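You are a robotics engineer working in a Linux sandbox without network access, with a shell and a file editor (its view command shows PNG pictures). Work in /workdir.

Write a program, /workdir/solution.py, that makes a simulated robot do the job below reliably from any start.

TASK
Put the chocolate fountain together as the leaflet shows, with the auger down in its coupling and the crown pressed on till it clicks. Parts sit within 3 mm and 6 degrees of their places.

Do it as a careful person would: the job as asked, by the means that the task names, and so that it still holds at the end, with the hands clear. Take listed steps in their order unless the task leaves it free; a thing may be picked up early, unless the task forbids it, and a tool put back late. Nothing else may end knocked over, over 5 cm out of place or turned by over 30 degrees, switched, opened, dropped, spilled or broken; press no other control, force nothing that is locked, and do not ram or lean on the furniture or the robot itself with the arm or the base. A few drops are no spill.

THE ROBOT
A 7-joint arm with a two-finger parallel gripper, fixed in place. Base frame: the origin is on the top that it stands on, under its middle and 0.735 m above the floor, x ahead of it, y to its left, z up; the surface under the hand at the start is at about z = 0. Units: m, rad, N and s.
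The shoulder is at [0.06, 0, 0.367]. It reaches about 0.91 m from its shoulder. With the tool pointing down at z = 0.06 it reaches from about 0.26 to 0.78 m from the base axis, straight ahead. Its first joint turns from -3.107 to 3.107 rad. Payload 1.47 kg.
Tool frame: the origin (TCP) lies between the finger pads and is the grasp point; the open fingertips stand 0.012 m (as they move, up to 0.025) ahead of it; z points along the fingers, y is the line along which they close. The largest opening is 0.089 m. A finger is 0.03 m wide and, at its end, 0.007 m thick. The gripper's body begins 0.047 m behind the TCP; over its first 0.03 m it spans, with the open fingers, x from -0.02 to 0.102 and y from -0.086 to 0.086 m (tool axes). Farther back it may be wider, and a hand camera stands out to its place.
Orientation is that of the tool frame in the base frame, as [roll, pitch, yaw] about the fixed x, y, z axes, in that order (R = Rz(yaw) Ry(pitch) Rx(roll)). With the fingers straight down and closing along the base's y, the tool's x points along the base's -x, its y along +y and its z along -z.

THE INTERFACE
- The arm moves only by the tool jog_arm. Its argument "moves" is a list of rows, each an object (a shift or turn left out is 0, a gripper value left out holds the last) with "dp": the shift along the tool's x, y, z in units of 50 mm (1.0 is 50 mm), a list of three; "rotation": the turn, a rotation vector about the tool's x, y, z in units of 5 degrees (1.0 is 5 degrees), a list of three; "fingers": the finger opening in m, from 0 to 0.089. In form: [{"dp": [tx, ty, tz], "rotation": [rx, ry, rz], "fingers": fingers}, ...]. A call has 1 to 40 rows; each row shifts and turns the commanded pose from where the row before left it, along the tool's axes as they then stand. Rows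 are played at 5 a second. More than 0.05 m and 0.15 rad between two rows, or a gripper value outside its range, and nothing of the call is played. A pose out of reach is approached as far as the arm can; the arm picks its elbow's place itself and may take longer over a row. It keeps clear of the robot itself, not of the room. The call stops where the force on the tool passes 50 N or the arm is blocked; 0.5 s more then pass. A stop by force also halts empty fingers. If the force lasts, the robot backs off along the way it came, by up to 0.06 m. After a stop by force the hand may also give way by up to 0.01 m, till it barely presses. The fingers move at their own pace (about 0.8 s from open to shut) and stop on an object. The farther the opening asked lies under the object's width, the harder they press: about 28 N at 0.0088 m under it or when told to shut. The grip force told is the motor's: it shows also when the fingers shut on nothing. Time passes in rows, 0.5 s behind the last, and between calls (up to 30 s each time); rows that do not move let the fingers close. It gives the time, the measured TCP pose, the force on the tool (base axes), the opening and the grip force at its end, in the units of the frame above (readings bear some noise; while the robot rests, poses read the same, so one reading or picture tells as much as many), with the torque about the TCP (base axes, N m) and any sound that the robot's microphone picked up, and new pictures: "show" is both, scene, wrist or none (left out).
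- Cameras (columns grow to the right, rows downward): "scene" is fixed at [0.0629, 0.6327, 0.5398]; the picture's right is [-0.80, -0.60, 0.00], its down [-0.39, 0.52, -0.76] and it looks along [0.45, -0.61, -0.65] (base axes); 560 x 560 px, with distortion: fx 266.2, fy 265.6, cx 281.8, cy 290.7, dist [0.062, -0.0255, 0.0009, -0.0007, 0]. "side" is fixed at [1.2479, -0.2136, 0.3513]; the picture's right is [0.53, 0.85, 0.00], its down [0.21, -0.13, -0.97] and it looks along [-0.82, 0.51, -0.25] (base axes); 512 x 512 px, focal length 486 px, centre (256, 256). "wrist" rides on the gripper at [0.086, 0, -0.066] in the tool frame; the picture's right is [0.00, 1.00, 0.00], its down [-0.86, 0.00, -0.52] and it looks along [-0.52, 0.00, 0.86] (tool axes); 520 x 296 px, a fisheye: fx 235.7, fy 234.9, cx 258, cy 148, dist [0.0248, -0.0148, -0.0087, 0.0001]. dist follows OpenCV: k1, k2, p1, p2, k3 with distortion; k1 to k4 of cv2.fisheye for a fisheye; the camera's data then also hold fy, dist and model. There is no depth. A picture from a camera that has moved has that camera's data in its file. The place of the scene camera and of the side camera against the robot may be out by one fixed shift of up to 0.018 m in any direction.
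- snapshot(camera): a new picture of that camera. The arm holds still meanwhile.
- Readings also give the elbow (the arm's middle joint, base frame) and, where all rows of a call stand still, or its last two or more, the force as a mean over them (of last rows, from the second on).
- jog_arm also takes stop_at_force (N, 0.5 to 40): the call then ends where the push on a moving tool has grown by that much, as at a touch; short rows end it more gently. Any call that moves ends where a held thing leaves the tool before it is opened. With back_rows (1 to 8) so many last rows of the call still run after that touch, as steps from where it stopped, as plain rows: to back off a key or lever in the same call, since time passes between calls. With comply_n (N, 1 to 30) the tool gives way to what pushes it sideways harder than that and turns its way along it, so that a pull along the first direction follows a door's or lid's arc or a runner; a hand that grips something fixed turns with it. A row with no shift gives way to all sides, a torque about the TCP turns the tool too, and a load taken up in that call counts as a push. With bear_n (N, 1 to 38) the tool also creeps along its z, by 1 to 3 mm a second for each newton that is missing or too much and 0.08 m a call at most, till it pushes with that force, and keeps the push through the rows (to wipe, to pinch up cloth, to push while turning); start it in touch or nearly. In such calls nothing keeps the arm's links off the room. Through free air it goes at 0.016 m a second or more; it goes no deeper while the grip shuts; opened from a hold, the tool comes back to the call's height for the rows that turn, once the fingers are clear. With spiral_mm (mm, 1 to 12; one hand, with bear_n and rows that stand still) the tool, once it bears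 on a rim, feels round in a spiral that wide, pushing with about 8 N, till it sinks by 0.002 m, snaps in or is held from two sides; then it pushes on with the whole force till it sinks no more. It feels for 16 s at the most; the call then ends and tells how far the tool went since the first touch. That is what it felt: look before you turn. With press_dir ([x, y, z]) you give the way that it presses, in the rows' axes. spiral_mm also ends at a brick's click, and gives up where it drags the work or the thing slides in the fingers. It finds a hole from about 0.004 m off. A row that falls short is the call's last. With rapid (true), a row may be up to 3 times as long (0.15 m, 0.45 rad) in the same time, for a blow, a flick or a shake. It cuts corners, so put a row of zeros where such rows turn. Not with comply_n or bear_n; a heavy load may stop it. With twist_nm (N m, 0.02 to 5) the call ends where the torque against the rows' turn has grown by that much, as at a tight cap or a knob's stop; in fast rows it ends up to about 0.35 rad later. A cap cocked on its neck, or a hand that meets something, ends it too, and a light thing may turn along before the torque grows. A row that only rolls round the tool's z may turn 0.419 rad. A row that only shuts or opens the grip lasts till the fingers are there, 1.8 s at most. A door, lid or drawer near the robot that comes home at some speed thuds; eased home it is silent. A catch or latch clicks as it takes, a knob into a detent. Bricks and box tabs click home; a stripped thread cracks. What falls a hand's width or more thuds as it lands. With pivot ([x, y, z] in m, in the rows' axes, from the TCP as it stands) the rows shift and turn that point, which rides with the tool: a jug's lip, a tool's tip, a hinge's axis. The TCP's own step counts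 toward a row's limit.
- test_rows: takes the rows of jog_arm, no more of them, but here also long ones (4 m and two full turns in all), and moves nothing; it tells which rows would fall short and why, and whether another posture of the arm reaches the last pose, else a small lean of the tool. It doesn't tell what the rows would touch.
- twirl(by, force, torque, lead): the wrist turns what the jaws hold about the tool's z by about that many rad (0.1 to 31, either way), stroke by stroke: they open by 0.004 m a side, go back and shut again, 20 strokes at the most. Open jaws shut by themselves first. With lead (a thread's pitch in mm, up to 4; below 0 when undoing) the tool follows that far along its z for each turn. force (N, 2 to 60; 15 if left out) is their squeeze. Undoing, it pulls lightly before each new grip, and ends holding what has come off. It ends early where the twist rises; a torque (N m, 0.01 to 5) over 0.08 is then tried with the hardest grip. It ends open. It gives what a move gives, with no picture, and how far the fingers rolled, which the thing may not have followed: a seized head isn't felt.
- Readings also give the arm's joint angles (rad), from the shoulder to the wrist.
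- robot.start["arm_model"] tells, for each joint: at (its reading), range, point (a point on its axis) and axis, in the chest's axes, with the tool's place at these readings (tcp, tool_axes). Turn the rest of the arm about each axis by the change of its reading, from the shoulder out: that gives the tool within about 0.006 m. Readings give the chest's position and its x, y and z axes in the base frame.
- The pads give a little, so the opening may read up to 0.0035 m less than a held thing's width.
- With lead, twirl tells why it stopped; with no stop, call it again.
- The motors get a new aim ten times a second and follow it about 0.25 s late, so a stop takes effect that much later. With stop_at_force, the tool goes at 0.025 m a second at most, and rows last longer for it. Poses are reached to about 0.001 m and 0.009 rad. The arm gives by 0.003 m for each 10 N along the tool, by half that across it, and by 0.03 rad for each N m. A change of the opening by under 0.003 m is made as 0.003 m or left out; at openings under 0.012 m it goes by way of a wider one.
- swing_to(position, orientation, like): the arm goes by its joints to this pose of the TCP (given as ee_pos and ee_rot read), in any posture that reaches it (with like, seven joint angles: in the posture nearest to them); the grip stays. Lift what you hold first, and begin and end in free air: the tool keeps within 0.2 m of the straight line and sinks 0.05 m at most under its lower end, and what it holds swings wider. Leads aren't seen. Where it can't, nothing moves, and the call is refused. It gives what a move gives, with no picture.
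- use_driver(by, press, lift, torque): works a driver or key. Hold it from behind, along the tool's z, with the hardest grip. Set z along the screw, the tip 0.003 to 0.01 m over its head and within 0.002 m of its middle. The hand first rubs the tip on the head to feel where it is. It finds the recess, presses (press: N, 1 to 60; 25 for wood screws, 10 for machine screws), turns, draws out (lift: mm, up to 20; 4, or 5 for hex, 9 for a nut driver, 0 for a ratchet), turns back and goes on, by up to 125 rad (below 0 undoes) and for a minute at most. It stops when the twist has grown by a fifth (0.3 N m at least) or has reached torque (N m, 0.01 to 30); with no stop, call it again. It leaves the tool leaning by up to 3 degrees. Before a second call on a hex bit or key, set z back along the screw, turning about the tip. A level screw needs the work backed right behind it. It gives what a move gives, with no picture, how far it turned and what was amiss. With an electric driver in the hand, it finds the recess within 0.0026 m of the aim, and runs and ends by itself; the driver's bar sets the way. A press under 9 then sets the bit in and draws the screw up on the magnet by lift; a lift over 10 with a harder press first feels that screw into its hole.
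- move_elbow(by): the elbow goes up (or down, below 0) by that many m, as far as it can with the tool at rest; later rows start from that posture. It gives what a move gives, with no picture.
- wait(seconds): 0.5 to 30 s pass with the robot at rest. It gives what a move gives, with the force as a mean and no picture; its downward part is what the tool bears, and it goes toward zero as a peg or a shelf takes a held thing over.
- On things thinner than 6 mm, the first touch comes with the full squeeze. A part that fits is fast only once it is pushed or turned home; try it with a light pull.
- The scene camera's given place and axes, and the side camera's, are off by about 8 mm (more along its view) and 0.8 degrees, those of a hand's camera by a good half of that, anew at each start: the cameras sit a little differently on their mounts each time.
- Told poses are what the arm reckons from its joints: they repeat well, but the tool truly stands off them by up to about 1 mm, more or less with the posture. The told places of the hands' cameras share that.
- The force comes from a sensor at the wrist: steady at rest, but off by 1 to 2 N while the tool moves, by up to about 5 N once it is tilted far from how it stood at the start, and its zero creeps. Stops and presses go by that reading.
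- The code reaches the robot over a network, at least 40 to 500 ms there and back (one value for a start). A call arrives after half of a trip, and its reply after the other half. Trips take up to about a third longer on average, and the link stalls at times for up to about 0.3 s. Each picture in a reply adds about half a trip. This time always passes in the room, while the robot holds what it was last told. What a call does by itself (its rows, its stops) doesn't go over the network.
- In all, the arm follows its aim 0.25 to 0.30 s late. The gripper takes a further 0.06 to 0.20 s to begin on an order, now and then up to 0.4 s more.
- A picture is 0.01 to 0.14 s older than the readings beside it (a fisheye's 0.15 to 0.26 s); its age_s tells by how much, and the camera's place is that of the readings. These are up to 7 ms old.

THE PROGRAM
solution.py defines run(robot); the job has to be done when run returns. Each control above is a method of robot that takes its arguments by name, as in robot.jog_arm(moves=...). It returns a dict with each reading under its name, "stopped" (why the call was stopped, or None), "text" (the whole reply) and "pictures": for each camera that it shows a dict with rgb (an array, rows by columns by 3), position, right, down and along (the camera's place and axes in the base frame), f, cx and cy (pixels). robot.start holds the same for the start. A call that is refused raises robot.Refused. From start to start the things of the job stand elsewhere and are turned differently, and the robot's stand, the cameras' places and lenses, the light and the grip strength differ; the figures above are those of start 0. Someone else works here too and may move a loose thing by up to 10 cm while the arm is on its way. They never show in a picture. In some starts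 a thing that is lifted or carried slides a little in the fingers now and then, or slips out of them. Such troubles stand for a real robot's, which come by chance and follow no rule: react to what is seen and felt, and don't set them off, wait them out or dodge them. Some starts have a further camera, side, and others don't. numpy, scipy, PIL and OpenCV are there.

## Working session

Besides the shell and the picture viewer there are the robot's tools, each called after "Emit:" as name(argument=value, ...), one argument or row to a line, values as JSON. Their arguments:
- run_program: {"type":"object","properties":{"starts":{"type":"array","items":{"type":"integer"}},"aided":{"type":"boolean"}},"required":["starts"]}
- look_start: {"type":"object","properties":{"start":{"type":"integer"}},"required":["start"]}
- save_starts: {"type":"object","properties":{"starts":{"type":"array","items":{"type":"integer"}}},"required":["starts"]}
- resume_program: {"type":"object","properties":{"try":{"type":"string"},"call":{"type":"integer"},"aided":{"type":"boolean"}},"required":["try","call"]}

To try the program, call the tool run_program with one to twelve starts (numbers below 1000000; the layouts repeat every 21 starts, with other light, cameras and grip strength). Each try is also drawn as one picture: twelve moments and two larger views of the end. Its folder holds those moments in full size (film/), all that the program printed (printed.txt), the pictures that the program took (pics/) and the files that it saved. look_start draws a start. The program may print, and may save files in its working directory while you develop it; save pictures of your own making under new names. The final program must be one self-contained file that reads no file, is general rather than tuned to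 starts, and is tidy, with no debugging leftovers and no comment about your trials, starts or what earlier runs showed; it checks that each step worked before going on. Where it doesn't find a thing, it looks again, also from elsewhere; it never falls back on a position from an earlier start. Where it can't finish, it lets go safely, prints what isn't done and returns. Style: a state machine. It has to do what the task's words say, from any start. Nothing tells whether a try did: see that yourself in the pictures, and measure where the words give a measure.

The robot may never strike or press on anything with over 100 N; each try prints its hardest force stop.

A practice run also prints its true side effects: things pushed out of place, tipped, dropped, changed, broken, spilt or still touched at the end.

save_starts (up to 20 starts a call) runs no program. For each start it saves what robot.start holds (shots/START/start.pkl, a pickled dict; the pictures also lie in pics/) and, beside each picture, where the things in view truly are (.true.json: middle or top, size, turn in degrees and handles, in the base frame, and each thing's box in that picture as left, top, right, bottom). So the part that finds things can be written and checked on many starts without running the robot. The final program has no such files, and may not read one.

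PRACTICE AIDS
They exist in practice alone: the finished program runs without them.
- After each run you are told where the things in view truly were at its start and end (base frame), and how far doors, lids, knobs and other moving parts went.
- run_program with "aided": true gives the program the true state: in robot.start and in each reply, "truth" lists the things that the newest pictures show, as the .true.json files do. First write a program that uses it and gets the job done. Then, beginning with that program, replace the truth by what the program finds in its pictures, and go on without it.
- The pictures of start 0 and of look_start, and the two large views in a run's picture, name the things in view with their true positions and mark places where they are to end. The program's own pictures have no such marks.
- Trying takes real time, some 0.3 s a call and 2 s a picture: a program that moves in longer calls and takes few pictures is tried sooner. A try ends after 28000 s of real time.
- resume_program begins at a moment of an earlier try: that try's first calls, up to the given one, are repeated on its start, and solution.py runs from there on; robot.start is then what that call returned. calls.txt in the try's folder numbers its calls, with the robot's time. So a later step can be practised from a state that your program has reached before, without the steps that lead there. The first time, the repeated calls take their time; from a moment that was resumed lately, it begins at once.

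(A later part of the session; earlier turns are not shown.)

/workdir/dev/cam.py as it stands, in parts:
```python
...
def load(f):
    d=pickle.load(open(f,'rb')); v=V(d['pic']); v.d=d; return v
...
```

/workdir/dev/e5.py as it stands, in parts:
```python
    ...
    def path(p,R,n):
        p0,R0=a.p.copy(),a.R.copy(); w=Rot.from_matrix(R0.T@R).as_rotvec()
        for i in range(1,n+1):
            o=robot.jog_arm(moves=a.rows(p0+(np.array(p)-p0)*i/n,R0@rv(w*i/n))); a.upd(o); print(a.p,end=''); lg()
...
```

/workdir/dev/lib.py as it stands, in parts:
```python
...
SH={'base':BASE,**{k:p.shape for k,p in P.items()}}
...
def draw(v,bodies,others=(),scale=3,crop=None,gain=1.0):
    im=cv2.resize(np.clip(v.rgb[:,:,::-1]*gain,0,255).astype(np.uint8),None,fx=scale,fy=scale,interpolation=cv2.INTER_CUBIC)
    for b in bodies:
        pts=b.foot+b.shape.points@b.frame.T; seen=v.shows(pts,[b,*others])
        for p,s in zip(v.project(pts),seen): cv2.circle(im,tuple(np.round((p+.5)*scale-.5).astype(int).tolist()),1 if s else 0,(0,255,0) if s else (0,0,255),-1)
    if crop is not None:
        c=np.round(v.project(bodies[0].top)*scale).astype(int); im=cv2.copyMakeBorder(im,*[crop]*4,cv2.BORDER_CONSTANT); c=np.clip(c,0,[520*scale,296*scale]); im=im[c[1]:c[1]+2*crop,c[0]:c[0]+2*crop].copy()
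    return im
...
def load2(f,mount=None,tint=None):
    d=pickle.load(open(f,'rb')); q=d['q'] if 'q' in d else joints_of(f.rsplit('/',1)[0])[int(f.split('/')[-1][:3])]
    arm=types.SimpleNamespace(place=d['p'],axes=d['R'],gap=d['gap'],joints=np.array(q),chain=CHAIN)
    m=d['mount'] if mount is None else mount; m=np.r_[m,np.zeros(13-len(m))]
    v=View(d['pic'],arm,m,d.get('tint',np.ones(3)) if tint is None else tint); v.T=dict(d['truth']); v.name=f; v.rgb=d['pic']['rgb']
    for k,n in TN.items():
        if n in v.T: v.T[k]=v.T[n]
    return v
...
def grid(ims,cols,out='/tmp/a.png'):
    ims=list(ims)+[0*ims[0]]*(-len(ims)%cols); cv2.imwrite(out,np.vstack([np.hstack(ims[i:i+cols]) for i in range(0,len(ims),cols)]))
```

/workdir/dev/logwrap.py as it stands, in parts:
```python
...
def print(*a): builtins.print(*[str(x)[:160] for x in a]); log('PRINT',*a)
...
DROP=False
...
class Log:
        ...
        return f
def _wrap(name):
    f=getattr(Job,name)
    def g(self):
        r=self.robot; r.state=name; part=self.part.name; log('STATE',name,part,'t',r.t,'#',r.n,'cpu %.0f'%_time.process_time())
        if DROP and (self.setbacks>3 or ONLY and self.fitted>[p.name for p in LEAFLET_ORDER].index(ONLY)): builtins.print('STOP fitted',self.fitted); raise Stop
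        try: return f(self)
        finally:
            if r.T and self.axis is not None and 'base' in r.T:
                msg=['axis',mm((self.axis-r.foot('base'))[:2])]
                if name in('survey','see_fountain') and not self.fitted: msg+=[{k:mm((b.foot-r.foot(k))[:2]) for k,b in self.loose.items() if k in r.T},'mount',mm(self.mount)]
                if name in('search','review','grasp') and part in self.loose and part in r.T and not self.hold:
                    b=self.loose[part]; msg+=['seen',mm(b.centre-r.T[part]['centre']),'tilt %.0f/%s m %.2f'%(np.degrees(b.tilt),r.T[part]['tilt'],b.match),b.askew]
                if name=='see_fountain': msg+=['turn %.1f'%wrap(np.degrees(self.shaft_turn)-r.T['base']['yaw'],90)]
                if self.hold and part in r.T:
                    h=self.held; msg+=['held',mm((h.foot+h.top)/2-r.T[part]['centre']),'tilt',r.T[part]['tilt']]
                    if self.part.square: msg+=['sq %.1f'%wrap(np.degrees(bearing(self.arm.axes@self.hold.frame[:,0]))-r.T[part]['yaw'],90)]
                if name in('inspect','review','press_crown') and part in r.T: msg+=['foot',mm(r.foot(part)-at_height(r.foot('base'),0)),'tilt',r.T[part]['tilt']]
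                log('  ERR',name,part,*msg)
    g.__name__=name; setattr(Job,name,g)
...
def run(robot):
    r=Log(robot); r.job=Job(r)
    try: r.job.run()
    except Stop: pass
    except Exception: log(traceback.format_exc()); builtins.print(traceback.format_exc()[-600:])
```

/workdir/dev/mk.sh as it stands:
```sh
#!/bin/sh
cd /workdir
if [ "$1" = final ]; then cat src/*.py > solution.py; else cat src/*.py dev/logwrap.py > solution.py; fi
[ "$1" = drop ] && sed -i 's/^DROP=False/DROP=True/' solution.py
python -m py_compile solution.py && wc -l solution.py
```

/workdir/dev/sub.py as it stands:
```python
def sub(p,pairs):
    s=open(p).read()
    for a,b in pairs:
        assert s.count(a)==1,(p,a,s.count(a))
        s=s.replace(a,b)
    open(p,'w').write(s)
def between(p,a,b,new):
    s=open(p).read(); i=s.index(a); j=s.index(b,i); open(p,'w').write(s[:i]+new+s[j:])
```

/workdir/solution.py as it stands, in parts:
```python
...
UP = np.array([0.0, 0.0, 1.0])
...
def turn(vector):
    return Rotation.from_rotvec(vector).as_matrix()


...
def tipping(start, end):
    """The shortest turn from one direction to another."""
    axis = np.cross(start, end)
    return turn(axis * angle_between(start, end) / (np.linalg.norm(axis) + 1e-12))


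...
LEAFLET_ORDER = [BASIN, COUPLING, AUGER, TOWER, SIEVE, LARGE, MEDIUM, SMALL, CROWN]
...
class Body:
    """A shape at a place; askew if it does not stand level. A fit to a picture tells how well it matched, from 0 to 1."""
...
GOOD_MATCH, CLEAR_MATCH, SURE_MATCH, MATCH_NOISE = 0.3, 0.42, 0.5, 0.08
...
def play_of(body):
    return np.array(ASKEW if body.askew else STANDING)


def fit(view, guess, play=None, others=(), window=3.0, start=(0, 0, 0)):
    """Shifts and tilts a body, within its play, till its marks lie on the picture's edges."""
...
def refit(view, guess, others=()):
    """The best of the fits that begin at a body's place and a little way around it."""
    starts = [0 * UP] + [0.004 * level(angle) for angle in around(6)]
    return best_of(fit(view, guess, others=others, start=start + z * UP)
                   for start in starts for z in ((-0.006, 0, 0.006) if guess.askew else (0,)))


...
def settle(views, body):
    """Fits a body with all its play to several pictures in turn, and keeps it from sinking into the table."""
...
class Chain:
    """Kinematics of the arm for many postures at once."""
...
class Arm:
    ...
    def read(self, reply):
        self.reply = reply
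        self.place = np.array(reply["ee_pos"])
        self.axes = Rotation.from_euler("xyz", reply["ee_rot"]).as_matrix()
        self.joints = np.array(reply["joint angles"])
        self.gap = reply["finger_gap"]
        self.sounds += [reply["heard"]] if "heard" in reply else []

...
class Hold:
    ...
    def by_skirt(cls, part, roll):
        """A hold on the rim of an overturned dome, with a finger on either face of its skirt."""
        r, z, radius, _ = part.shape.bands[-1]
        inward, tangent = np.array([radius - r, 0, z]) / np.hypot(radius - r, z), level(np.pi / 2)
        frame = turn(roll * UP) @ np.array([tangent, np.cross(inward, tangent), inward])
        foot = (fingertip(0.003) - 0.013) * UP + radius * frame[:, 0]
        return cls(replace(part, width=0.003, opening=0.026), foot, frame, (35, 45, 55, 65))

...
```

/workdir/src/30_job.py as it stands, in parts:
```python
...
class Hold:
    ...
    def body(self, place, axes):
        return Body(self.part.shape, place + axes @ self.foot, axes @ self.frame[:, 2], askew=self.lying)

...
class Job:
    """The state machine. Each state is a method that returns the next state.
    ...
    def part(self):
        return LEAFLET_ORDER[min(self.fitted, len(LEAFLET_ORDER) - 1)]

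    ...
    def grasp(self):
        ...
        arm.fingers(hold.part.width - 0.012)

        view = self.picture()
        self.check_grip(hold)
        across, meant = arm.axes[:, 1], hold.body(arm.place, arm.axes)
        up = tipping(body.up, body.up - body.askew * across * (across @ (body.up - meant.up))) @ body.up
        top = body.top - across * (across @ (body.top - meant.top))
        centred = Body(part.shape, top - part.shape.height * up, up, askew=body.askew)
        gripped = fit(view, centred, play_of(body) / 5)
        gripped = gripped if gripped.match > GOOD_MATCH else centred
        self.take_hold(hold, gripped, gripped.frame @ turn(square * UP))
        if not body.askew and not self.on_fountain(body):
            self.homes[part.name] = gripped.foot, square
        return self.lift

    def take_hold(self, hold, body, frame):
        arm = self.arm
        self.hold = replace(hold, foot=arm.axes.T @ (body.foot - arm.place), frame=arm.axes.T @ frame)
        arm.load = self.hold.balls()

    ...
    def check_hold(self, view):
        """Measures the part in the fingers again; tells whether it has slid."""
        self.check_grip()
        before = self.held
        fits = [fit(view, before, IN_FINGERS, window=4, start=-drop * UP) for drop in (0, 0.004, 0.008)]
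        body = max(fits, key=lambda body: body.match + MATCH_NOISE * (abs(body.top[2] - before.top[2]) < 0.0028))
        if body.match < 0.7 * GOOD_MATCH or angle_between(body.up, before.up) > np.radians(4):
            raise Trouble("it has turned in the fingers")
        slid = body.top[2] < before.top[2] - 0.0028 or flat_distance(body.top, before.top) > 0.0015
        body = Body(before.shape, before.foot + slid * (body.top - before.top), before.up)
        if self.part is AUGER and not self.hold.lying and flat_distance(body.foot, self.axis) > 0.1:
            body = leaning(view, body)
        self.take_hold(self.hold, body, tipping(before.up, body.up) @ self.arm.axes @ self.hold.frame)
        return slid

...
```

```bash
cd /workdir && for s in 62 63 64 66 67; do echo == $s; grep -E "^(PRINT|EVENT|  REFUSED|  ERR (search|review|grasp|lift|put_back))" runs/025_start$s/log.txt | awk '/EVENT DROP/{p=1} p' | cut -c1-150 | tail -14; done; tail -45 runs/025_start66/log.txt | cut -c1-220
```

```text
== 62
  ERR review crown axis [-0.1, -0.1] seen [214.1, 99.4, -6.5] tilt 0/155 m 0.00 False foot [-257.0, -105.0, -4.0] tilt 155
  ERR search crown axis [-0.1, -0.1] seen [1.1, -0.7, 3.9] tilt 156/155 m 0.67 True
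  ERR grasp crown axis [-0.1, -0.1] held [0.2, -0.9, 3.1] tilt 155
  ERR lift crown axis [-0.1, -0.1] held [0.2, -1.2, 3.4] tilt 155
  ERR put_back crown axis [-0.1, -0.1] held [81.9, -59.9, 104.0] tilt 155
PRINT put_back, crown: a swing was stopped: the held thing left the tool; the commanded pose is now the measured one
  ERR search crown axis [-0.1, -0.1] seen [143.2, -78.7, -36.0] tilt 179/155 m 0.66 True
EVENT moved crown 501 791.6 [0.204, 0.155, 0.055] [0.348, 0.076, 0.015] -115.0 -94.0 180 tcp [0.3518, 0.0641, 0.0464]
  ERR grasp crown axis [-0.1, -0.1] held [-0.1, -0.6, 3.2] tilt 180
  ERR lift crown axis [-0.1, -0.1] held [-0.5, -0.5, 3.1] tilt 180
  ERR put_back crown axis [-0.1, -0.1] held [-0.5, -0.5, 3.1] tilt 180
PRINT put_back, crown: the arm has no posture for it
  ERR put_back crown axis [-0.1, -0.1] held [-0.5, -0.5, 3.1] tilt 180
PRINT put_back, crown: the arm has no posture for it
== 63
EVENT inhand medium tier 286 499.9 [-118.7, 155.0, 262.9] tilt 180 [0.683, 0.3, 0.019] gap 0.0363 None
EVENT DROP medium tier late 1.00 from [479.8, 265.7, 258.4] axis [460.6, 260.3] -> [0.683, 0.3, 0.019] 180
PRINT carry, medium tier: a swing was stopped: DROPPED
  ERR review medium tier axis [0.0, 0.2] seen [-203.1, -34.6, 0.0] tilt 0/180 m 0.00 False foot [223.0, 40.0, 4.0] tilt 180
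  ERR search medium tier axis [0.0, 0.2] seen [0.2, -0.1, 1.1] tilt 178/180 m 0.62 True
EVENT moved medium tier 349 637.1 [0.683, 0.3, 0.019] [0.685, 0.299, 0.027] -144.0 -144.0 170 tcp [0.6428, 0.3382, 0.0445]
  ERR grasp medium tier axis [0.0, 0.2] held [-1.2, 0.2, -7.4] tilt 170
  ERR lift medium tier axis [0.0, 0.2] held [-0.5, 0.3, -8.2] tilt 170
  ERR put_back medium tier axis [0.0, 0.2] held [-0.5, 0.3, -8.2] tilt 170
PRINT put_back, medium tier: the arm has no posture for it
  ERR put_back medium tier axis [0.0, 0.2] held [-0.5, 0.3, -8.2] tilt 170
PRINT put_back, medium tier: the arm has no posture for it
  ERR put_back medium tier axis [0.0, 0.2] held [-0.5, 0.3, -8.2] tilt 170
PRINT put_back, medium tier: the arm has no posture for it
== 64
  ERR grasp medium tier axis [-0.9, 0.2] held [-1.8, -0.7, -0.0] tilt 0
  ERR lift medium tier axis [-0.9, 0.2] held [-1.2, -0.4, -0.3] tilt 0
EVENT inhand medium tier 246 348.5 [-181.2, -23.6, 202.8] tilt 180 [0.38, -0.561, 0.019] gap 0.0364 None
EVENT DROP medium tier mid 0.32 from [333.9, -555.1, 272.6] axis [259.1, -409.8] -> [0.38, -0.561, 0.019] 180
PRINT carry, medium tier: a swing was stopped: DROPPED
  ERR search medium tier axis [-0.9, 0.2] seen [-1.5, -1.1, 1.1] tilt 179/180 m 0.59 True
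  ERR grasp medium tier axis [-0.9, 0.2] held [1.9, 1.9, -1.6] tilt 177
  ERR lift medium tier axis [-0.9, 0.2] held [1.4, 1.9, -2.3] tilt 177
  ERR put_back medium tier axis [-0.9, 0.2] held [1.4, 1.9, -2.3] tilt 177
PRINT put_back, medium tier: the arm has no posture for it
  ERR put_back medium tier axis [-0.9, 0.2] held [1.4, 1.9, -2.3] tilt 177
PRINT put_back, medium tier: the arm has no posture for it
  ERR put_back medium tier axis [-0.9, 0.2] held [1.4, 1.9, -2.3] tilt 177
PRINT put_back, medium tier: the arm has no posture for it
== 66
EVENT DROP large tier early 0.74 from [505.6, -100.2, 297.1] axis [438.0, -71.5] -> [0.601, -0.234, 0.02] 177
PRINT carry, large tier: a swing was stopped: DROPPED
  ERR review large tier axis [-0.6, -0.1] seen [-95.5, 133.3, -1.0] tilt 0/177 m 0.00 False foot [163.0, -163.0, 1.0] tilt 177
  ERR search large tier axis [-0.6, -0.1] seen [-0.8, -0.2, 1.3] tilt 176/177 m 0.56 True
EVENT moved large tier 259 426.0 [0.601, -0.234, 0.02] [0.601, -0.236, 0.029] -81.0 -80.0 172 tcp [0.6037, -0.1654, 0.0457]
  ERR grasp large tier axis [-0.6, -0.1] held [-1.3, 1.1, -8.1] tilt 172
  ERR lift large tier axis [-0.6, -0.1] held [-1.1, 0.9, -8.7] tilt 172
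  ERR put_back large tier axis [-0.6, -0.1] held [-1.1, 0.9, -8.7] tilt 172
PRINT put_back, large tier: the arm has no posture for it
  ERR put_back large tier axis [-0.6, -0.1] held [-1.1, 0.9, -8.7] tilt 172
PRINT put_back, large tier: the arm has no posture for it
  ERR put_back large tier axis [-0.6, -0.1] held [-1.1, 0.9, -8.7] tilt 172
PRINT put_back, large tier: the arm has no posture for it
== 67
EVENT moved small tier 348 520.7 [0.149, 0.315, 0.019] [0.152, 0.32, 0.019] 167.0 167.0 0 tcp [0.1949, 0.2948, 0.2288]
  ERR search small tier axis [0.5, 0.3] seen [0.3, -0.4, 0.0] tilt 0/0 m 0.00 False
  ERR grasp small tier axis [0.5, 0.3] held [-0.0, 0.5, 0.0] tilt 0
  ERR lift small tier axis [0.5, 0.3] held [-1.3, 1.1, 0.3] tilt 1
  ERR grasp crown axis [0.5, 0.6] held [0.4, -0.4, -0.5] tilt 0
  ERR lift crown axis [0.5, 0.6] held [0.2, 0.2, 0.0] tilt 0
EVENT inhand crown 415 612.5 [-25.8, 146.4, 254.6] tilt 71 [0.73, 0.261, 0.029] gap 0.0439 None
EVENT DROP crown mid 0.53 from [570.6, 235.6, 261.3] axis [461.5, 261.6] -> [0.73, 0.261, 0.029] 71
PRINT carry, crown: a swing was stopped: DROPPED
  ERR review crown axis [0.5, 0.3] seen [-159.2, -25.5, -10.5] tilt 0/71 m 0.00 False foot [269.0, 0.0, -12.0] tilt 71
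  ERR search crown axis [0.5, 0.3] seen [-0.8, -0.5, 1.3] tilt 72/71 m 0.54 True
  ERR grasp crown axis [0.5, 0.3] held [0.3, -0.3, -0.2] tilt 71
  ERR lift crown axis [0.5, 0.3] held [1.2, -0.2, -0.4] tilt 71
PRINT The fountain is together and its crown has clicked.
  ERR review large tier axis [-0.6, -0.1] seen [-95.5, 133.3, -1.0] tilt 0/177 m 0.00 False foot [163.0, -163.0, 1.0] tilt 177
STATE search large tier t 354.7 # 234 cpu 81
  #235 swing ([0.14, 0.34, -0.0, 1.92, -0.49, 1.22, 2.35], 'dq 0.00') t360.8 p[0.5347, -0.0308, 0.2289] F[-0.3, 0.4, -0.6] g0.0888  
  #236 wait {'seconds': 0.5} t361.9 p[0.5345, -0.0305, 0.2293] F[-0.3, 0.2, -0.6] g0.0888  
  #237 snap
  #238 swing ([0.15, 0.26, -0.0, 1.87, -0.47, 1.33, 2.3], 'dq 0.00') t363.4 p[0.5339, -0.031, 0.2798] F[-0.3, 0.1, -0.9] g0.0888  
  #239 swing ([-0.61, 0.07, -0.04, 2.12, 0.57, 1.17, -2.11], 'dq 0.04') t369.1 p[0.4733, -0.177, 0.2891] F[-0.6, -1.0, -0.1] g0.0888  
  #240 wait {'seconds': 0.5} t370.2 p[0.4734, -0.177, 0.289] F[-0.6, -1.0, 0.0] g0.0888  
  #241 snap
  #242 swing ([-0.8, 0.72, -0.02, 1.8, 1.06, 0.99, -2.38], 'dq 0.02') t396.7 p[0.5364, -0.2956, 0.1056] F[-0.3, -1.2, 0.3] g0.0888  
  #243 wait {'seconds': 0.5} t397.8 p[0.5366, -0.2955, 0.106] F[-0.3, -1.2, 0.4] g0.0888  
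  #244 snap
  #245 swing ([-0.15, 0.96, -0.01, 1.09, -0.42, 1.44, 2.34], 'dq 0.01') t404.3 p[0.644, -0.1882, 0.1626] F[-0.6, 0.2, -0.6] g0.0888  
  #246 swing ([-0.14, 1.04, -0.02, 1.09, -0.42, 1.37, 2.36], 'dq 0.02') t405.3 p[0.6445, -0.1888, 0.114] F[-0.5, 0.8, -0.4] g0.0888  
  #247 wait {'seconds': 0.5} t406.4 p[0.6439, -0.1885, 0.1123] F[-0.5, 0.2, -0.6] g0.0888  
  #248 snap
  ERR search large tier axis [-0.6, -0.1] seen [-0.8, -0.2, 1.3] tilt 176/177 m 0.56 True
STATE grasp large tier t 406.4 # 248 cpu 110
  #249 jog_a  t414.5 p[0.6439, -0.1885, 0.1123] F[-0.8, 0.3, -0.7] g0.026  
  #250 swing ([0.04, 0.82, -0.02, 1.72, -0.99, 1.02, 0.77], 'dq 0.02') t417.2 p[0.607, -0.1294, 0.0809] F[-0.1, 0.3, -0.8] g0.026  
  #252 wait {'seconds': 0.5} t418.5 p[0.6072, -0.1297, 0.0811] F[0.0, 0.2, -0.8] g0.026  
  #253 snap
  #254 jog_a  t419.7 p[0.6068, -0.1305, 0.0805] F[-0.2, 0.1, -1.0] g0.026  
  #255 jog_a {'stop_at_force': 7} t422.3 p[0.603, -0.1651, 0.0497] F[-0.4, 0.5, -1.0] g0.026  
  #256 wait {'seconds': 0.5} t423.4 p[0.6031, -0.165, 0.0498] F[-0.1, 0.4, -1.0] g0.026  
  #257 snap
  #258 jog_a  t424.4 p[0.6036, -0.1652, 0.0465] F[-0.2, 0.5, -0.6] g0.026  
EVENT moved large tier 259 426.0 [0.601, -0.234, 0.02] [0.601, -0.236, 0.029] -81.0 -80.0 172 tcp [0.6037, -0.1654, 0.0457]
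  #259 jog_a  t426.0 p[0.6037, -0.1654, 0.0457] F[-0.2, 0.4, -0.9] g0.0044  
  #260 wait {'seconds': 0.5} t427.2 p[0.6037, -0.1654, 0.0457] F[-0.2, 0.4, -0.8] g0.0044  
  #261 snap
  ERR grasp large tier axis [-0.6, -0.1] held [-1.3, 1.1, -8.1] tilt 172
STATE lift large tier t 427.2 # 261 cpu 112
  #262 jog_a  t428.7 p[0.6029, -0.1656, 0.077] F[-0.2, 0.3, -1.5] g0.0044  
  ERR lift large tier axis [-0.6, -0.1] held [-1.1, 0.9, -8.7] tilt 172
STATE put_back large tier t 428.7 # 262 cpu 112
  ERR put_back large tier axis [-0.6, -0.1] held [-1.1, 0.9, -8.7] tilt 172
PRINT put_back, large tier: the arm has no posture for it
STATE put_back large tier t 428.7 # 262 cpu 113
  ERR put_back large tier axis [-0.6, -0.1] held [-1.1, 0.9, -8.7] tilt 172
PRINT put_back, large tier: the arm has no posture for it
STATE put_back large tier t 428.7 # 262 cpu 114
  ERR put_back large tier axis [-0.6, -0.1] held [-1.1, 0.9, -8.7] tilt 172
PRINT put_back, large tier: the arm has no posture for it
STATE put_back large tier t 428.7 # 262 cpu 114
```

```bash
cd /workdir && python - <<'E'
exec(open('dev/sub.py').read())
sub('src/30_job.py',[('''        gripped = fit(view, centred, play_of(body) / 5)
        gripped = gripped if gripped.match > GOOD_MATCH else centred
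        self.take_hold(hold, gripped, gripped.frame @ turn(square * UP))
''','''        gripped = refit(view, centred) if hold.lying else fit(view, centred, play_of(body) / 5)
        gripped = gripped if gripped.match > GOOD_MATCH else centred
        self.take_hold(hold, gripped, square if part.square else None)
'''),('''    def take_hold(self, hold, body, frame):
        arm = self.arm
''','''    def take_hold(self, hold, body, square=None):
        """Notes how the part sits in the fingers and, if given, how its square is turned."""
        arm, frame = self.arm, self.arm.axes @ hold.frame
        frame = tipping(frame[:, 2], body.up) @ frame if square is None else body.frame @ turn(square * UP)
'''),('''        self.take_hold(self.hold, body, tipping(before.up, body.up) @ self.arm.axes @ self.hold.frame)
''','''        self.take_hold(self.hold, body)
''')])
sub('dev/logwrap.py',[('''        if DROP and (self.setbacks>3''','''        if name in('search','review','grasp','put_back','lift') and self.setbacks: save_state(self,name)
        if DROP and (self.setbacks>3'''),
('''def _wrap(name):''','''_OBJ=LEAFLET_ORDER+[p.shape for p in LEAFLET_ORDER]
def save_state(J,name):
    class Pk(pickle.Pickler):
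        def persistent_id(s,o): return next((i for i,x in enumerate(_OBJ) if x is o),None)
    Pk(open(f'state_{J.robot.n}_{name}.st','wb')).dump((name,{k:v for k,v in J.__dict__.items() if k not in('robot','arm')},J.arm.aim,J.arm.load,J.arm.chain.__dict__,J.robot.T,J.robot.n))
RESUME=None
def _wrap(name):'''),
('''    r=Log(robot); r.job=Job(r)
''','''    r=Log(robot)
    if RESUME:
        import io,base64
        class Un(pickle.Unpickler):
            def persistent_load(s,i): return _OBJ[i]
            def find_class(s,m,n): return globals()[n] if n in('Body','Hold','Part','Shape') else super().find_class(m,n)
        name,d,aim,load,ch,r.T,r.n=Un(io.BytesIO(base64.b64decode(RESUME))).load()
        Chain.__init__=lambda s,start: s.__dict__.update(ch)
        J=r.job=Job(r); J.__dict__.update(d); J.arm.aim,J.arm.load=aim,load; J.survey=getattr(J,name)
    else: r.job=Job(r)
'''),("if k not in('robot','arm')","if k not in('robot','arm','survey')")])
open('dev/res.sh','w').write('''#!/bin/sh
cd /workdir; dev/mk.sh; python - "$1" <<'X'
import sys,base64
s=open('solution.py').read().replace('RESUME=None','RESUME='+repr(base64.b64encode(open(sys.argv[1],'rb').read())));open('solution.py','w').write(s)
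X
''')
E
chmod +x dev/res.sh
cat > dev/c3.py <<'E'
exec(open('/workdir/dev/lib.py').read())
ims=[]
for r,k,ns in (('025_start66','large',(244,248,253,257,261)),('025_start63','medium',None),('025_start64','medium',None)):
    fs=sorted(glob.glob(f'runs/{r}/*.pkl'))[-5:]; vs=[load2(f) for f in fs]; c=np.array(vs[0].T[k]['centre'])
    b=settle(vs[:2],Body(SH[k],c+0.015*UP,-UP+[1e-3,0,0])); print(r,b.match,np.degrees(b.tilt))
    for v in vs[2:]:
        b=refit(v,b); print('  ',v.name[-22:],'%.2f'%b.match,(b.centre-v.T[k]['centre'])*1000,np.degrees(b.tilt),v.T[k]['tilt'])
        if v is not vs[2]: ims.append(draw(v,[b],scale=1.4))
grid(ims,2)
E
OMP_NUM_THREADS=1 python dev/c3.py
```

```text
025_start66 0.5339640236988268 175.13539321613925
   66/253_grasp_large.pkl 0.47 [-0.49  0.62  0.63] 176.73209228189216 177
   66/257_grasp_large.pkl 0.48 [-0.35 -0.03  0.68] 176.669130209982 177
   66/261_grasp_large.pkl 0.25 [-3.42  4.76 -2.63] 175.96355592625102 172
025_start63 0.6171202471861941 178.64748763070975
   3/343_grasp_medium.pkl 0.56 [ 0.31 -0.92  0.91] 178.1095796484074 180
   3/347_grasp_medium.pkl 0.50 [ 0.86 -0.96  1.2 ] 177.71235789265768 180
   3/351_grasp_medium.pkl 0.33 [ 0.93 -3.06  0.58] 176.92893727957488 170
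025_start64 0.5834840593762869 178.20413346175368
   4/270_grasp_medium.pkl 0.48 [-0.26  0.43 -0.  ] 177.83848204688724 180
   4/274_grasp_medium.pkl 0.48 [ 0.8   0.54 -0.15] 178.57352717214238 180
   4/278_grasp_medium.pkl 0.54 [ 5.88  6.31 -2.65] 176.4099427627363 177
```

View /tmp/a.png

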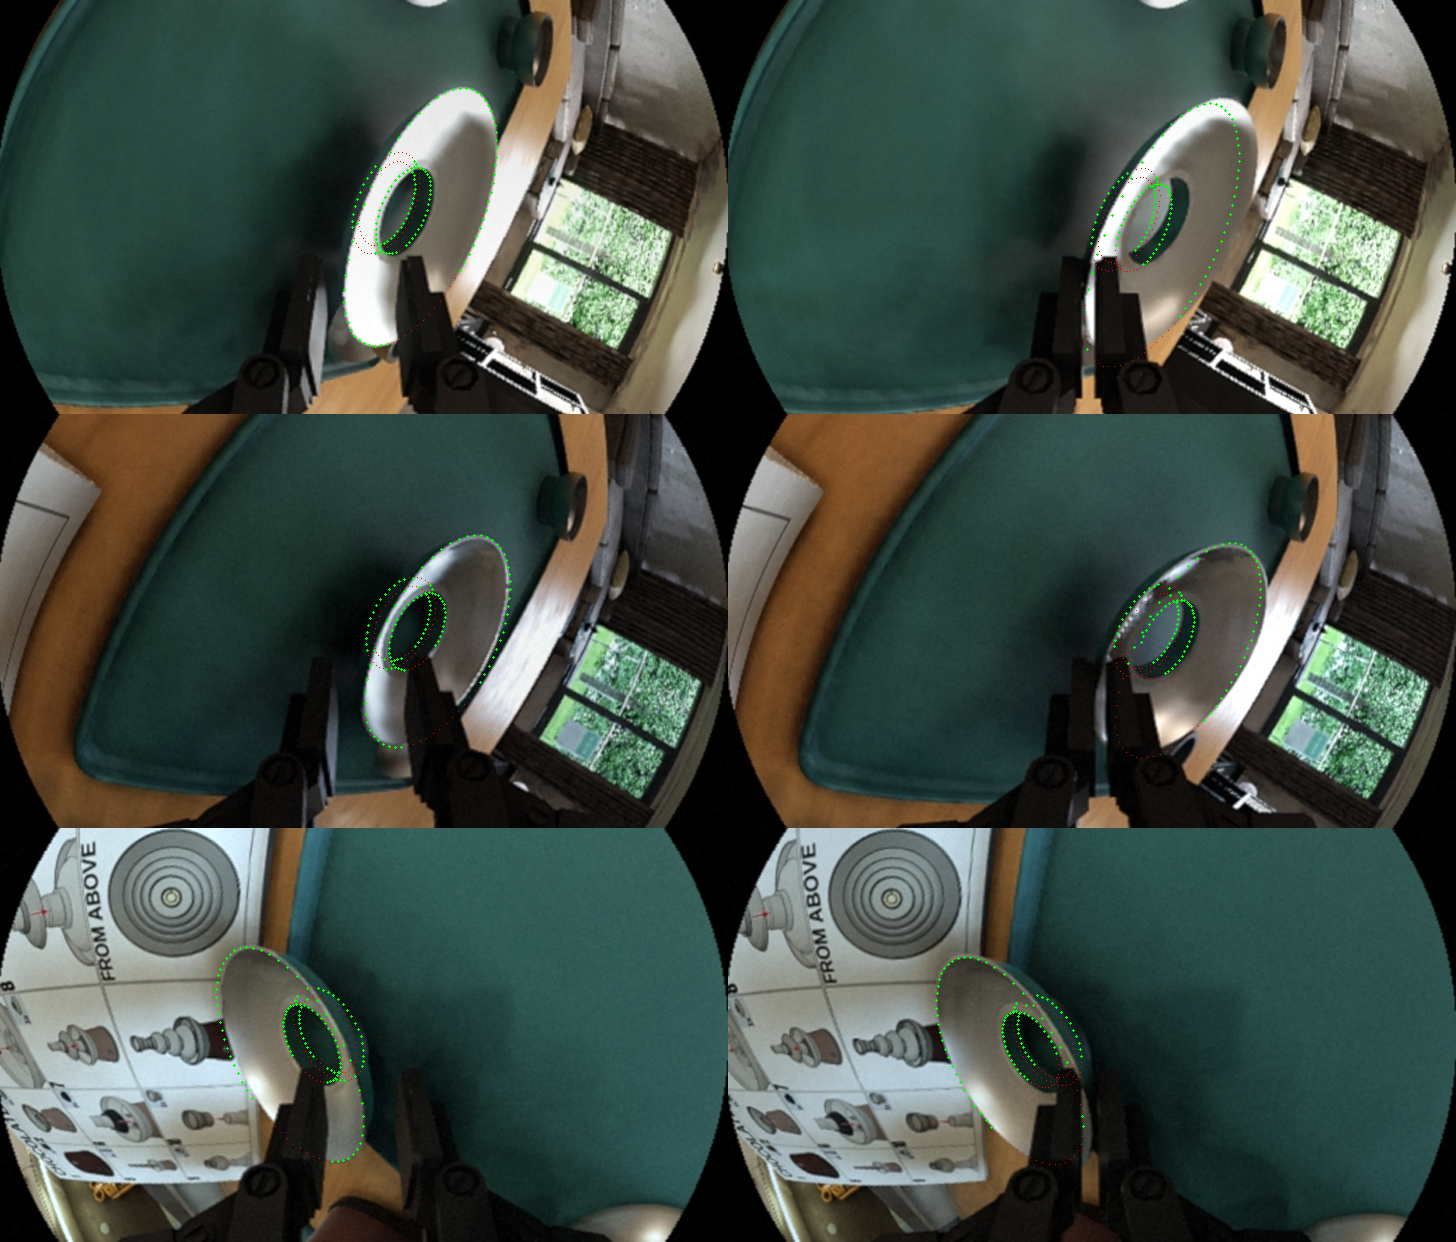

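```bash
cd /workdir && python - <<'E'
exec(open('dev/sub.py').read())
sub('src/30_job.py',[('refit(view, centred) if hold.lying else fit(view, centred','fit(view, centred')])
E
dev/mk.sh drop
```

```text
1851 solution.py
```

Emit:
run_program(
  starts=[62,63,64,66],
  aided=true,
)

```text
start 62: the program ran to its end; ended at 295 s after 211 calls; force stops 0; side effects: none; picture: runs/026_start62/film.png
truly, at the start (base frame, m): chocolate fountain base middle [0.46, 0.26, 0.05], turned 0.0 degrees; fountain basin middle [0.138, 0.307, 0.023], turned 0.0 degrees; drive coupling middle [0.252, 0.224, 0.017], turned 117.0 degrees; auger middle [0.29, 0.282, 0.071], turned 0.0 degrees; fountain tower middle [0.29, 0.362, 0.084], turned 0.0 degrees; lump sieve middle [0.736, 0.219, 0.017], turned 0.0 degrees; large tier middle [0.655, 0.337, 0.019], turned 0.0 degrees; medium tier middle [0.805, 0.347, 0.019], turned 0.0 degrees; small tier middle [0.63, 0.212, 0.019], turned 0.0 degrees; fountain crown middle [0.838, 0.217, 0.019], turned 0.0 degrees; chocolate fountain leaflet middle [0.411, 0.531, 0.133], turned -1.0 degrees; basin tray middle [0.19, 0.287, 0.008], turned 0.0 degrees
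truly, at the end (base frame, m): chocolate fountain base middle [0.46, 0.26, 0.05], turned 0.0 degrees; fountain basin middle [0.46, 0.26, 0.094], turned -64.0 degrees; drive coupling middle [0.46, 0.26, 0.1], turned 92.0 degrees; auger middle [0.46, 0.26, 0.168], turned 3.0 degrees; fountain tower middle [0.459, 0.26, 0.159], turned -56.0 degrees; lump sieve middle [0.459, 0.261, 0.092], turned 70.0 degrees; large tier middle [0.602, 0.306, 0.025], turned 9.0 degrees; medium tier middle [0.805, 0.347, 0.019], turned 0.0 degrees; small tier middle [0.63, 0.212, 0.019], turned 0.0 degrees; fountain crown middle [0.838, 0.217, 0.019], turned 0.0 degrees; tier tray middle [0.73, 0.287, 0.006], turned 0.0 degrees; chocolate fountain leaflet middle [0.411, 0.531, 0.133], turned -1.0 degrees
truly, parts that move: kitchen tap lever turns from 0 (shut) to 40 (open) degrees: -0 at the start, -0 to -0 on the way, -0 at the end
carry, large tier: a swing was stopped: DROPPED
                                     ~~~~~~~~~~^^^^^^^^^^^
  File "solution.py", line 1814, in save_state
    Pk(open(f'state_{J.robot.n}_{name}.st','wb')).dump((name,{k:v for k,v in J.__dict__.items() if k not in('robot','arm','survey')},J.arm.aim,J.arm.load,J.arm.chain.__dict__,J.robot.T,J.robot.n))
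    ~~~~~~~~~~~~~~~~~~~~~~~~~~~~~~~~~~~~~~~~~~~~~~~~~~^^^^^^^^^^^^^^^^^^^^^^^^^^^^^^^^^^^^^^^^^^^^^^^^^^^^^^^^^^^^^^^^^^^^^^^^^^^^^^^^^^^^^^^^^^^^^^^^^^^^^^^^^^^^^^^^^^^^^^^^^^^^^^^^^^^^^^^^^^^^^^
_pickle.PicklingError: Can't pickle <class '<run_path>.Body'>: import of module '<run_path>' failed

start 63: the program ran to its end; ended at 356 s after 182 calls; force stops 0; side effects: none; picture: runs/026_start63/film.png
truly, at the start (base frame, m): chocolate fountain base middle [0.46, 0.26, 0.05], turned 0.0 degrees; fountain basin middle [0.138, 0.307, 0.023], turned 0.0 degrees; drive coupling middle [0.296, 0.179, 0.017], turned -6.0 degrees; auger middle [0.29, 0.282, 0.071], turned 0.0 degrees; fountain tower middle [0.29, 0.362, 0.084], turned 0.0 degrees; lump sieve middle [0.736, 0.219, 0.017], turned 0.0 degrees; large tier middle [0.655, 0.337, 0.019], turned 0.0 degrees; medium tier middle [0.805, 0.347, 0.019], turned 0.0 degrees; small tier middle [0.63, 0.212, 0.019], turned 0.0 degrees; fountain crown middle [0.838, 0.217, 0.019], turned 0.0 degrees; chocolate fountain leaflet middle [0.46, 0.542, 0.133], turned -4.0 degrees; basin tray middle [0.19, 0.287, 0.008], turned 0.0 degrees; kitchen tap lever middle [0.428, 0.775, 0.247], turned to -0.0 degrees (shut 0.0, open 40.0)
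truly, at the end (base frame, m): chocolate fountain base middle [0.46, 0.26, 0.05], turned 0.0 degrees; fountain basin middle [0.46, 0.26, 0.094], turned -65.0 degrees; drive coupling middle [0.46, 0.26, 0.1], turned 0.0 degrees; auger middle [0.46, 0.26, 0.168], turned -1.0 degrees; fountain tower middle [0.46, 0.259, 0.159], turned 5.0 degrees; lump sieve middle [0.533, 0.366, 0.013], turned 75.0 degrees; large tier middle [0.655, 0.337, 0.019], turned 0.0 degrees; medium tier middle [0.805, 0.347, 0.019], turned 0.0 degrees; small tier middle [0.63, 0.212, 0.019], turned 0.0 degrees; fountain crown middle [0.838, 0.217, 0.019], turned 0.0 degrees; chocolate fountain leaflet middle [0.46, 0.542, 0.133], turned -4.0 degrees; tier tray middle [0.73, 0.287, 0.006], turned 0.0 degrees
truly, parts that move: kitchen tap lever turns from 0 (shut) to 40 (open) degrees: -0 at the start, -0 to -0 on the way, -0 at the end
carry, lump sieve: a swing was stopped: the held thing left the tool; the commanded pose is now the measured one
                                     ~~~~~~~~~~^^^^^^^^^^^
  File "solution.py", line 1814, in save_state
    Pk(open(f'state_{J.robot.n}_{name}.st','wb')).dump((name,{k:v for k,v in J.__dict__.items() if k not in('robot','arm','survey')},J.arm.aim,J.arm.load,J.arm.chain.__dict__,J.robot.T,J.robot.n))
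    ~~~~~~~~~~~~~~~~~~~~~~~~~~~~~~~~~~~~~~~~~~~~~~~~~~^^^^^^^^^^^^^^^^^^^^^^^^^^^^^^^^^^^^^^^^^^^^^^^^^^^^^^^^^^^^^^^^^^^^^^^^^^^^^^^^^^^^^^^^^^^^^^^^^^^^^^^^^^^^^^^^^^^^^^^^^^^^^^^^^^^^^^^^^^^^^^
_pickle.PicklingError: Can't pickle <class '<run_path>.Body'>: import of module '<run_path>' failed

start 64: the program ran to its end; ended at 291 s after 210 calls; force stops 0; side effects: none; picture: runs/026_start64/film.png
truly, at the start (base frame, m): chocolate fountain base middle [0.26, -0.41, 0.05], turned -90.0 degrees; fountain basin middle [0.301, -0.069, 0.023], turned -90.0 degrees; drive coupling middle [0.175, -0.16, 0.017], turned -90.0 degrees; auger middle [0.276, -0.221, 0.071], turned -90.0 degrees; fountain tower middle [0.356, -0.221, 0.084], turned -90.0 degrees; lump sieve middle [0.217, -0.686, 0.017], turned -90.0 degrees; large tier middle [0.334, -0.604, 0.019], turned -90.0 degrees; medium tier middle [0.345, -0.754, 0.019], turned -90.0 degrees; small tier middle [0.209, -0.58, 0.019], turned -90.0 degrees; fountain crown middle [0.216, -0.788, 0.019], turned -90.0 degrees; basin tray middle [0.281, -0.121, 0.008], turned -90.0 degrees; kitchen tap lever middle [0.775, -0.377, 0.247], turned to -0.0 degrees (shut 0.0, open 40.0); chocolate fountain leaflet middle [0.536, -0.452, 0.133], turned -89.0 degrees
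truly, at the end (base frame, m): chocolate fountain base middle [0.26, -0.41, 0.05], turned -90.0 degrees; fountain basin middle [0.26, -0.41, 0.094], turned -110.0 degrees; drive coupling middle [0.26, -0.41, 0.1], turned -179.0 degrees; auger middle [0.26, -0.41, 0.168], turned -89.0 degrees; fountain tower middle [0.259, -0.41, 0.159], turned -146.0 degrees; lump sieve middle [0.259, -0.411, 0.092], turned -30.0 degrees; large tier middle [0.326, -0.594, 0.023], turned -90.0 degrees; medium tier middle [0.345, -0.754, 0.019], turned -90.0 degrees; small tier middle [0.209, -0.58, 0.019], turned -90.0 degrees; fountain crown middle [0.216, -0.788, 0.019], turned -90.0 degrees; tier tray middle [0.285, -0.679, 0.006], turned -90.0 degrees; chocolate fountain leaflet middle [0.536, -0.452, 0.133], turned -89.0 degrees
truly, parts that move: kitchen tap lever turns from 0 (shut) to 40 (open) degrees: -0 at the start, -0 to -0 on the way, -0 at the end
carry, large tier: a swing was stopped: the held thing left the tool; the commanded pose is now the measured one
                                     ~~~~~~~~~~^^^^^^^^^^^
  File "solution.py", line 1814, in save_state
    Pk(open(f'state_{J.robot.n}_{name}.st','wb')).dump((name,{k:v for k,v in J.__dict__.items() if k not in('robot','arm','survey')},J.arm.aim,J.arm.load,J.arm.chain.__dict__,J.robot.T,J.robot.n))
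    ~~~~~~~~~~~~~~~~~~~~~~~~~~~~~~~~~~~~~~~~~~~~~~~~~~^^^^^^^^^^^^^^^^^^^^^^^^^^^^^^^^^^^^^^^^^^^^^^^^^^^^^^^^^^^^^^^^^^^^^^^^^^^^^^^^^^^^^^^^^^^^^^^^^^^^^^^^^^^^^^^^^^^^^^^^^^^^^^^^^^^^^^^^^^^^^^
_pickle.PicklingError: Can't pickle <class '<run_path>.Body'>: import of module '<run_path>' failed

start 66: the program ran to its end; ended at 253 s after 170 calls; force stops 0; side effects: none; picture: runs/026_start66/film.png
truly, at the start (base frame, m): chocolate fountain base middle [0.438, -0.071, 0.05], turned -45.0 degrees; fountain basin middle [0.244, 0.19, 0.023], turned -45.0 degrees; drive coupling middle [0.245, 0.013, 0.017], turned 14.0 degrees; auger middle [0.334, 0.065, 0.071], turned -45.0 degrees; fountain tower middle [0.39, 0.122, 0.084], turned -45.0 degrees; lump sieve middle [0.605, -0.295, 0.017], turned -45.0 degrees; large tier middle [0.631, -0.154, 0.019], turned -45.0 degrees; medium tier middle [0.744, -0.253, 0.019], turned -45.0 degrees; small tier middle [0.525, -0.225, 0.019], turned -45.0 degrees; fountain crown middle [0.675, -0.368, 0.019], turned -45.0 degrees; chocolate fountain leaflet middle [0.647, 0.105, 0.133], turned -46.0 degrees; basin tray middle [0.267, 0.139, 0.008], turned -45.0 degrees; kitchen tap lever middle [0.779, 0.316, 0.247], turned to -0.0 degrees (shut 0.0, open 40.0)
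truly, at the end (base frame, m): chocolate fountain base middle [0.438, -0.071, 0.05], turned -45.0 degrees; fountain basin middle [0.438, -0.071, 0.094], turned -135.0 degrees; drive coupling middle [0.438, -0.071, 0.1], turned -45.0 degrees; auger middle [0.438, -0.071, 0.168], turned -43.0 degrees; fountain tower middle [0.437, -0.071, 0.159], turned -70.0 degrees; lump sieve middle [0.605, -0.296, 0.017], turned -37.0 degrees; large tier middle [0.631, -0.154, 0.019], turned -45.0 degrees; medium tier middle [0.744, -0.253, 0.019], turned -45.0 degrees; small tier middle [0.525, -0.225, 0.019], turned -45.0 degrees; fountain crown middle [0.675, -0.368, 0.019], turned -45.0 degrees; tier tray middle [0.648, -0.243, 0.006], turned -45.0 degrees; chocolate fountain leaflet middle [0.647, 0.105, 0.133], turned -46.0 degrees
truly, parts that move: kitchen tap lever turns from 0 (shut) to 40 (open) degrees: -0 at the start, -0 to -0 on the way, -0 at the end; kitchen tap spout turns from 0 (shut) to 60 (open) degrees: 0 at the start, 0 to 0 on the way, 0 at the end
lift, lump sieve: a move was stopped: stopped in row 3: the held thing left the tool; the commanded pose is now the measured one
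                                     ~~~~~~~~~~^^^^^^^^^^^
  File "solution.py", line 1814, in save_state
    Pk(open(f'state_{J.robot.n}_{name}.st','wb')).dump((name,{k:v for k,v in J.__dict__.items() if k not in('robot','arm','survey')},J.arm.aim,J.arm.load,J.arm.chain.__dict__,J.robot.T,J.robot.n))
    ~~~~~~~~~~~~~~~~~~~~~~~~~~~~~~~~~~~~~~~~~~~~~~~~~~^^^^^^^^^^^^^^^^^^^^^^^^^^^^^^^^^^^^^^^^^^^^^^^^^^^^^^^^^^^^^^^^^^^^^^^^^^^^^^^^^^^^^^^^^^^^^^^^^^^^^^^^^^^^^^^^^^^^^^^^^^^^^^^^^^^^^^^^^^^^^^
_pickle.PicklingError: Can't pickle <class '<run_path>.Body'>: import of module '<run_path>' failed
```

```bash
cd /workdir && python - <<'E'
exec(open('dev/sub.py').read())
sub('dev/logwrap.py',[("_OBJ=LEAFLET_ORDER+[p.shape for p in LEAFLET_ORDER]","_OBJ=LEAFLET_ORDER+[p.shape for p in LEAFLET_ORDER]+[Body,Hold,Part,Shape,View]"),
("            def find_class(s,m,n): return globals()[n] if n in('Body','Hold','Part','Shape') else super().find_class(m,n)\n","")])
E
dev/mk.sh drop; cd /tmp && python - <<'E'
import runpy,pickle,types,base64
g=runpy.run_path('/workdir/solution.py')
st=pickle.load(open('/workdir/shots/0/start.pkl','rb'))
r=g['Log'](types.SimpleNamespace(start=st,Refused=KeyError)); J=r.job=g['Job'](r); J.loose={'a':g['Body'](g['CROWN'].shape,g['UP'])}; J.hold=g['Hold'].by_skirt(g['LARGE'],0)
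g['save_state'](J,'search'); import os; print(os.path.getsize('state_0_search.st'))
E
cd /workdir; grep -h "^PRINT.*left the tool" runs/0{1[2-9],2[0-6]}_*/log.txt | cut -d: -f1 | sort | uniq -c; echo; grep -h "^PRINT.*\(slid\|turned in\)" runs/0{1[2-9],2[0-6]}_*/log.txt | sort | uniq -c; ls -d runs/0{1[2-9],2[0-6]}_* | wc -l;  grep -h "^EVENT inhand.*None" runs/0{1[2-9],23}_*/log.txt | awk '{print}' | cut -c1-110 | head -50
```

```text
1850 solution.py
2138
      2 PRINT carry, basin
      4 PRINT carry, crown
      4 PRINT carry, large tier
      1 PRINT carry, lump sieve
      2 PRINT carry, medium tier
      2 PRINT carry, small tier
      1 PRINT carry, tower
      1 PRINT lift, basin
      1 PRINT lift, crown
      1 PRINT lift, large tier
      1 PRINT lift, lump sieve
      2 PRINT lift, medium tier
      2 PRINT lift, small tier
      1 PRINT lift, tower
      1 PRINT put_back, crown
      1 PRINT seat, medium tier
      1 PRINT seat, small tier

      1 PRINT lift, auger: it slid in the fingers
      7 PRINT lift, crown: it slid in the fingers
      5 PRINT lift, lump sieve: it slid in the fingers
      1 PRINT lift, tower: it has turned in the fingers
91
EVENT inhand drive coupling 93 167.4 [1.7, -0.9, -3.2] tilt 0 [0.46, 0.26, 0.1] gap 0.0323 None
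EVENT inhand auger 192 326.5 [2.5, -1.5, -0.2] tilt 8 [0.666, -0.233, 0.211] gap 0.0124 None
EVENT inhand auger 204 373.2 [2.7, -0.8, 0.3] tilt 11 [0.668, -0.234, 0.082] gap 0.0128 None
EVENT inhand auger 210 397.1 [2.9, -0.0, -0.2] tilt 14 [0.667, -0.227, 0.087] gap 0.0128 None
EVENT inhand auger 216 405.6 [-26.9, 92.8, 52.8] tilt 90 [0.759, -0.223, 0.015] gap 0.0276 None
EVENT inhand basin 68 156.2 [-4.1, -0.4, 6.7] tilt 0 [0.437, -0.055, 0.24] gap 0.0567 None
EVENT inhand crown 484 728.5 [-1.5, -0.1, 2.8] tilt 1 [0.412, -0.107, 0.28] gap 0.0556 None
EVENT inhand small tier 287 374.9 [-2.9, 0.7, 5.0] tilt 1 [0.26, -0.411, 0.199] gap 0.0575 None
EVENT inhand lump sieve 165 218.2 [-3.1, 0.3, 1.8] tilt 0 [0.676, -0.365, 0.017] gap 0.0724 None
EVENT inhand lump sieve 185 240.3 [-3.6, -0.2, 1.8] tilt 0 [0.676, -0.365, 0.017] gap 0.0724 None
EVENT inhand lump sieve 205 260.0 [-4.2, 0.2, 2.0] tilt 0 [0.677, -0.366, 0.017] gap 0.0731 None
EVENT inhand lump sieve 231 292.3 [-4.0, 0.5, 1.8] tilt 0 [0.509, -0.139, 0.092] gap 0.0724 None
EVENT inhand small tier 293 456.5 [-2.1, -0.2, 2.3] tilt 3 [0.472, -0.216, 0.32] gap 0.0416 None
EVENT inhand lump sieve 175 278.8 [-4.5, 0.6, 1.4] tilt 0 [0.214, -0.168, 0.017] gap 0.0732 None
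EVENT inhand lump sieve 169 236.8 [-5.9, -0.6, 3.0] tilt 0 [0.271, 0.032, 0.017] gap 0.0724 None
EVENT inhand crown 323 437.4 [-0.9, 2.4, 1.2] tilt 0 [0.459, 0.241, 0.282] gap None None
EVENT inhand basin 201 330.9 [-2.2, -0.2, 5.2] tilt 1 [0.395, -0.13, 0.161] gap 0.0568 None
EVENT inhand auger 111 162.0 [1.5, -0.2, -2.7] tilt 0 [0.41, 0.26, 0.168] gap 0.0275 None
EVENT inhand small tier 265 374.6 [-5.0, 0.0, 5.8] tilt 2 [0.457, 0.267, 0.266] gap 0.0416 None
EVENT inhand basin 42 93.0 [-2.8, 0.6, 4.4] tilt 1 [0.395, -0.129, 0.212] gap 0.0567 None
EVENT inhand auger 135 251.4 [0.9, -3.8, 4.4] tilt 4 [0.504, 0.218, 0.165] gap 0.0277 None
EVENT inhand basin 52 96.4 [-3.9, -0.9, 4.6] tilt 0 [0.496, 0.128, 0.119] gap 0.0567 None
EVENT inhand basin 56 119.2 [1.6, 0.1, -3.0] tilt 0 [0.492, 0.127, 0.094] gap 0.0567 None
EVENT inhand lump sieve 197 313.6 [-3.0, -0.0, -0.3] tilt 1 [0.491, 0.126, 0.268] gap 0.0564 None
EVENT inhand tower 175 289.0 [-1.9, 0.4, -2.8] tilt 0 [0.495, 0.197, 0.159] gap 0.048 None
EVENT inhand medium tier 269 422.7 [-4.3, 0.9, 3.6] tilt 1 [0.495, 0.199, 0.244] gap 0.0465 None
EVENT inhand basin 71 125.3 [-1.7, 0.5, 2.6] tilt 0 [0.476, -0.22, 0.295] gap 0.0568 None
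EVENT inhand basin 45 95.6 [-3.9, 0.0, 5.5] tilt 0 [0.506, -0.126, 0.241] gap 0.0568 None
EVENT inhand auger 217 280.4 [-2.4, -0.7, -2.4] tilt 1 [0.291, 0.284, 0.082] gap 0.0129 None
EVENT inhand auger 226 287.4 [1.4, -2.7, -1.4] tilt 3 [0.288, 0.279, 0.07] gap 0.0129 None
EVENT inhand auger 351 444.0 [2.7, 0.8, 1.3] tilt 0 [0.46, 0.26, 0.168] gap 0.0276 None
EVENT inhand medium tier 467 587.0 [-3.5, 1.9, 0.2] tilt 0 [0.46, 0.259, 0.321] gap 0.0465 None
EVENT inhand small tier 500 627.1 [-3.3, 1.0, 1.8] tilt 1 [0.457, 0.267, 0.369] gap 0.0416 None
EVENT inhand small tier 274 377.5 [-4.3, -0.5, 4.0] tilt 1 [0.46, 0.259, 0.267] gap 0.0417 None
EVENT inhand small tier 355 566.2 [-1.5, -0.4, 3.0] tilt 1 [0.49, -0.209, 0.199] gap 0.058 None
EVENT inhand tower 134 198.9 [-5.5, 0.3, 2.2] tilt 2 [0.444, 0.246, 0.438] gap 0.0329 None
EVENT inhand large tier 203 308.5 [-2.8, -0.0, -0.1] tilt 1 [0.411, 0.258, 0.371] gap 0.0531 None
EVENT inhand auger 120 190.8 [-1.6, 0.1, 2.5] tilt 0 [0.51, -0.142, 0.182] gap 0.0125 None
EVENT inhand small tier 315 469.0 [0.6, 2.9, -0.6] tilt 1 [0.491, -0.211, 0.2] gap 0.058 None
EVENT inhand small tier 280 379.2 [-3.7, 0.3, 4.7] tilt 2 [0.513, -0.135, 0.368] gap 0.0416 None
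```

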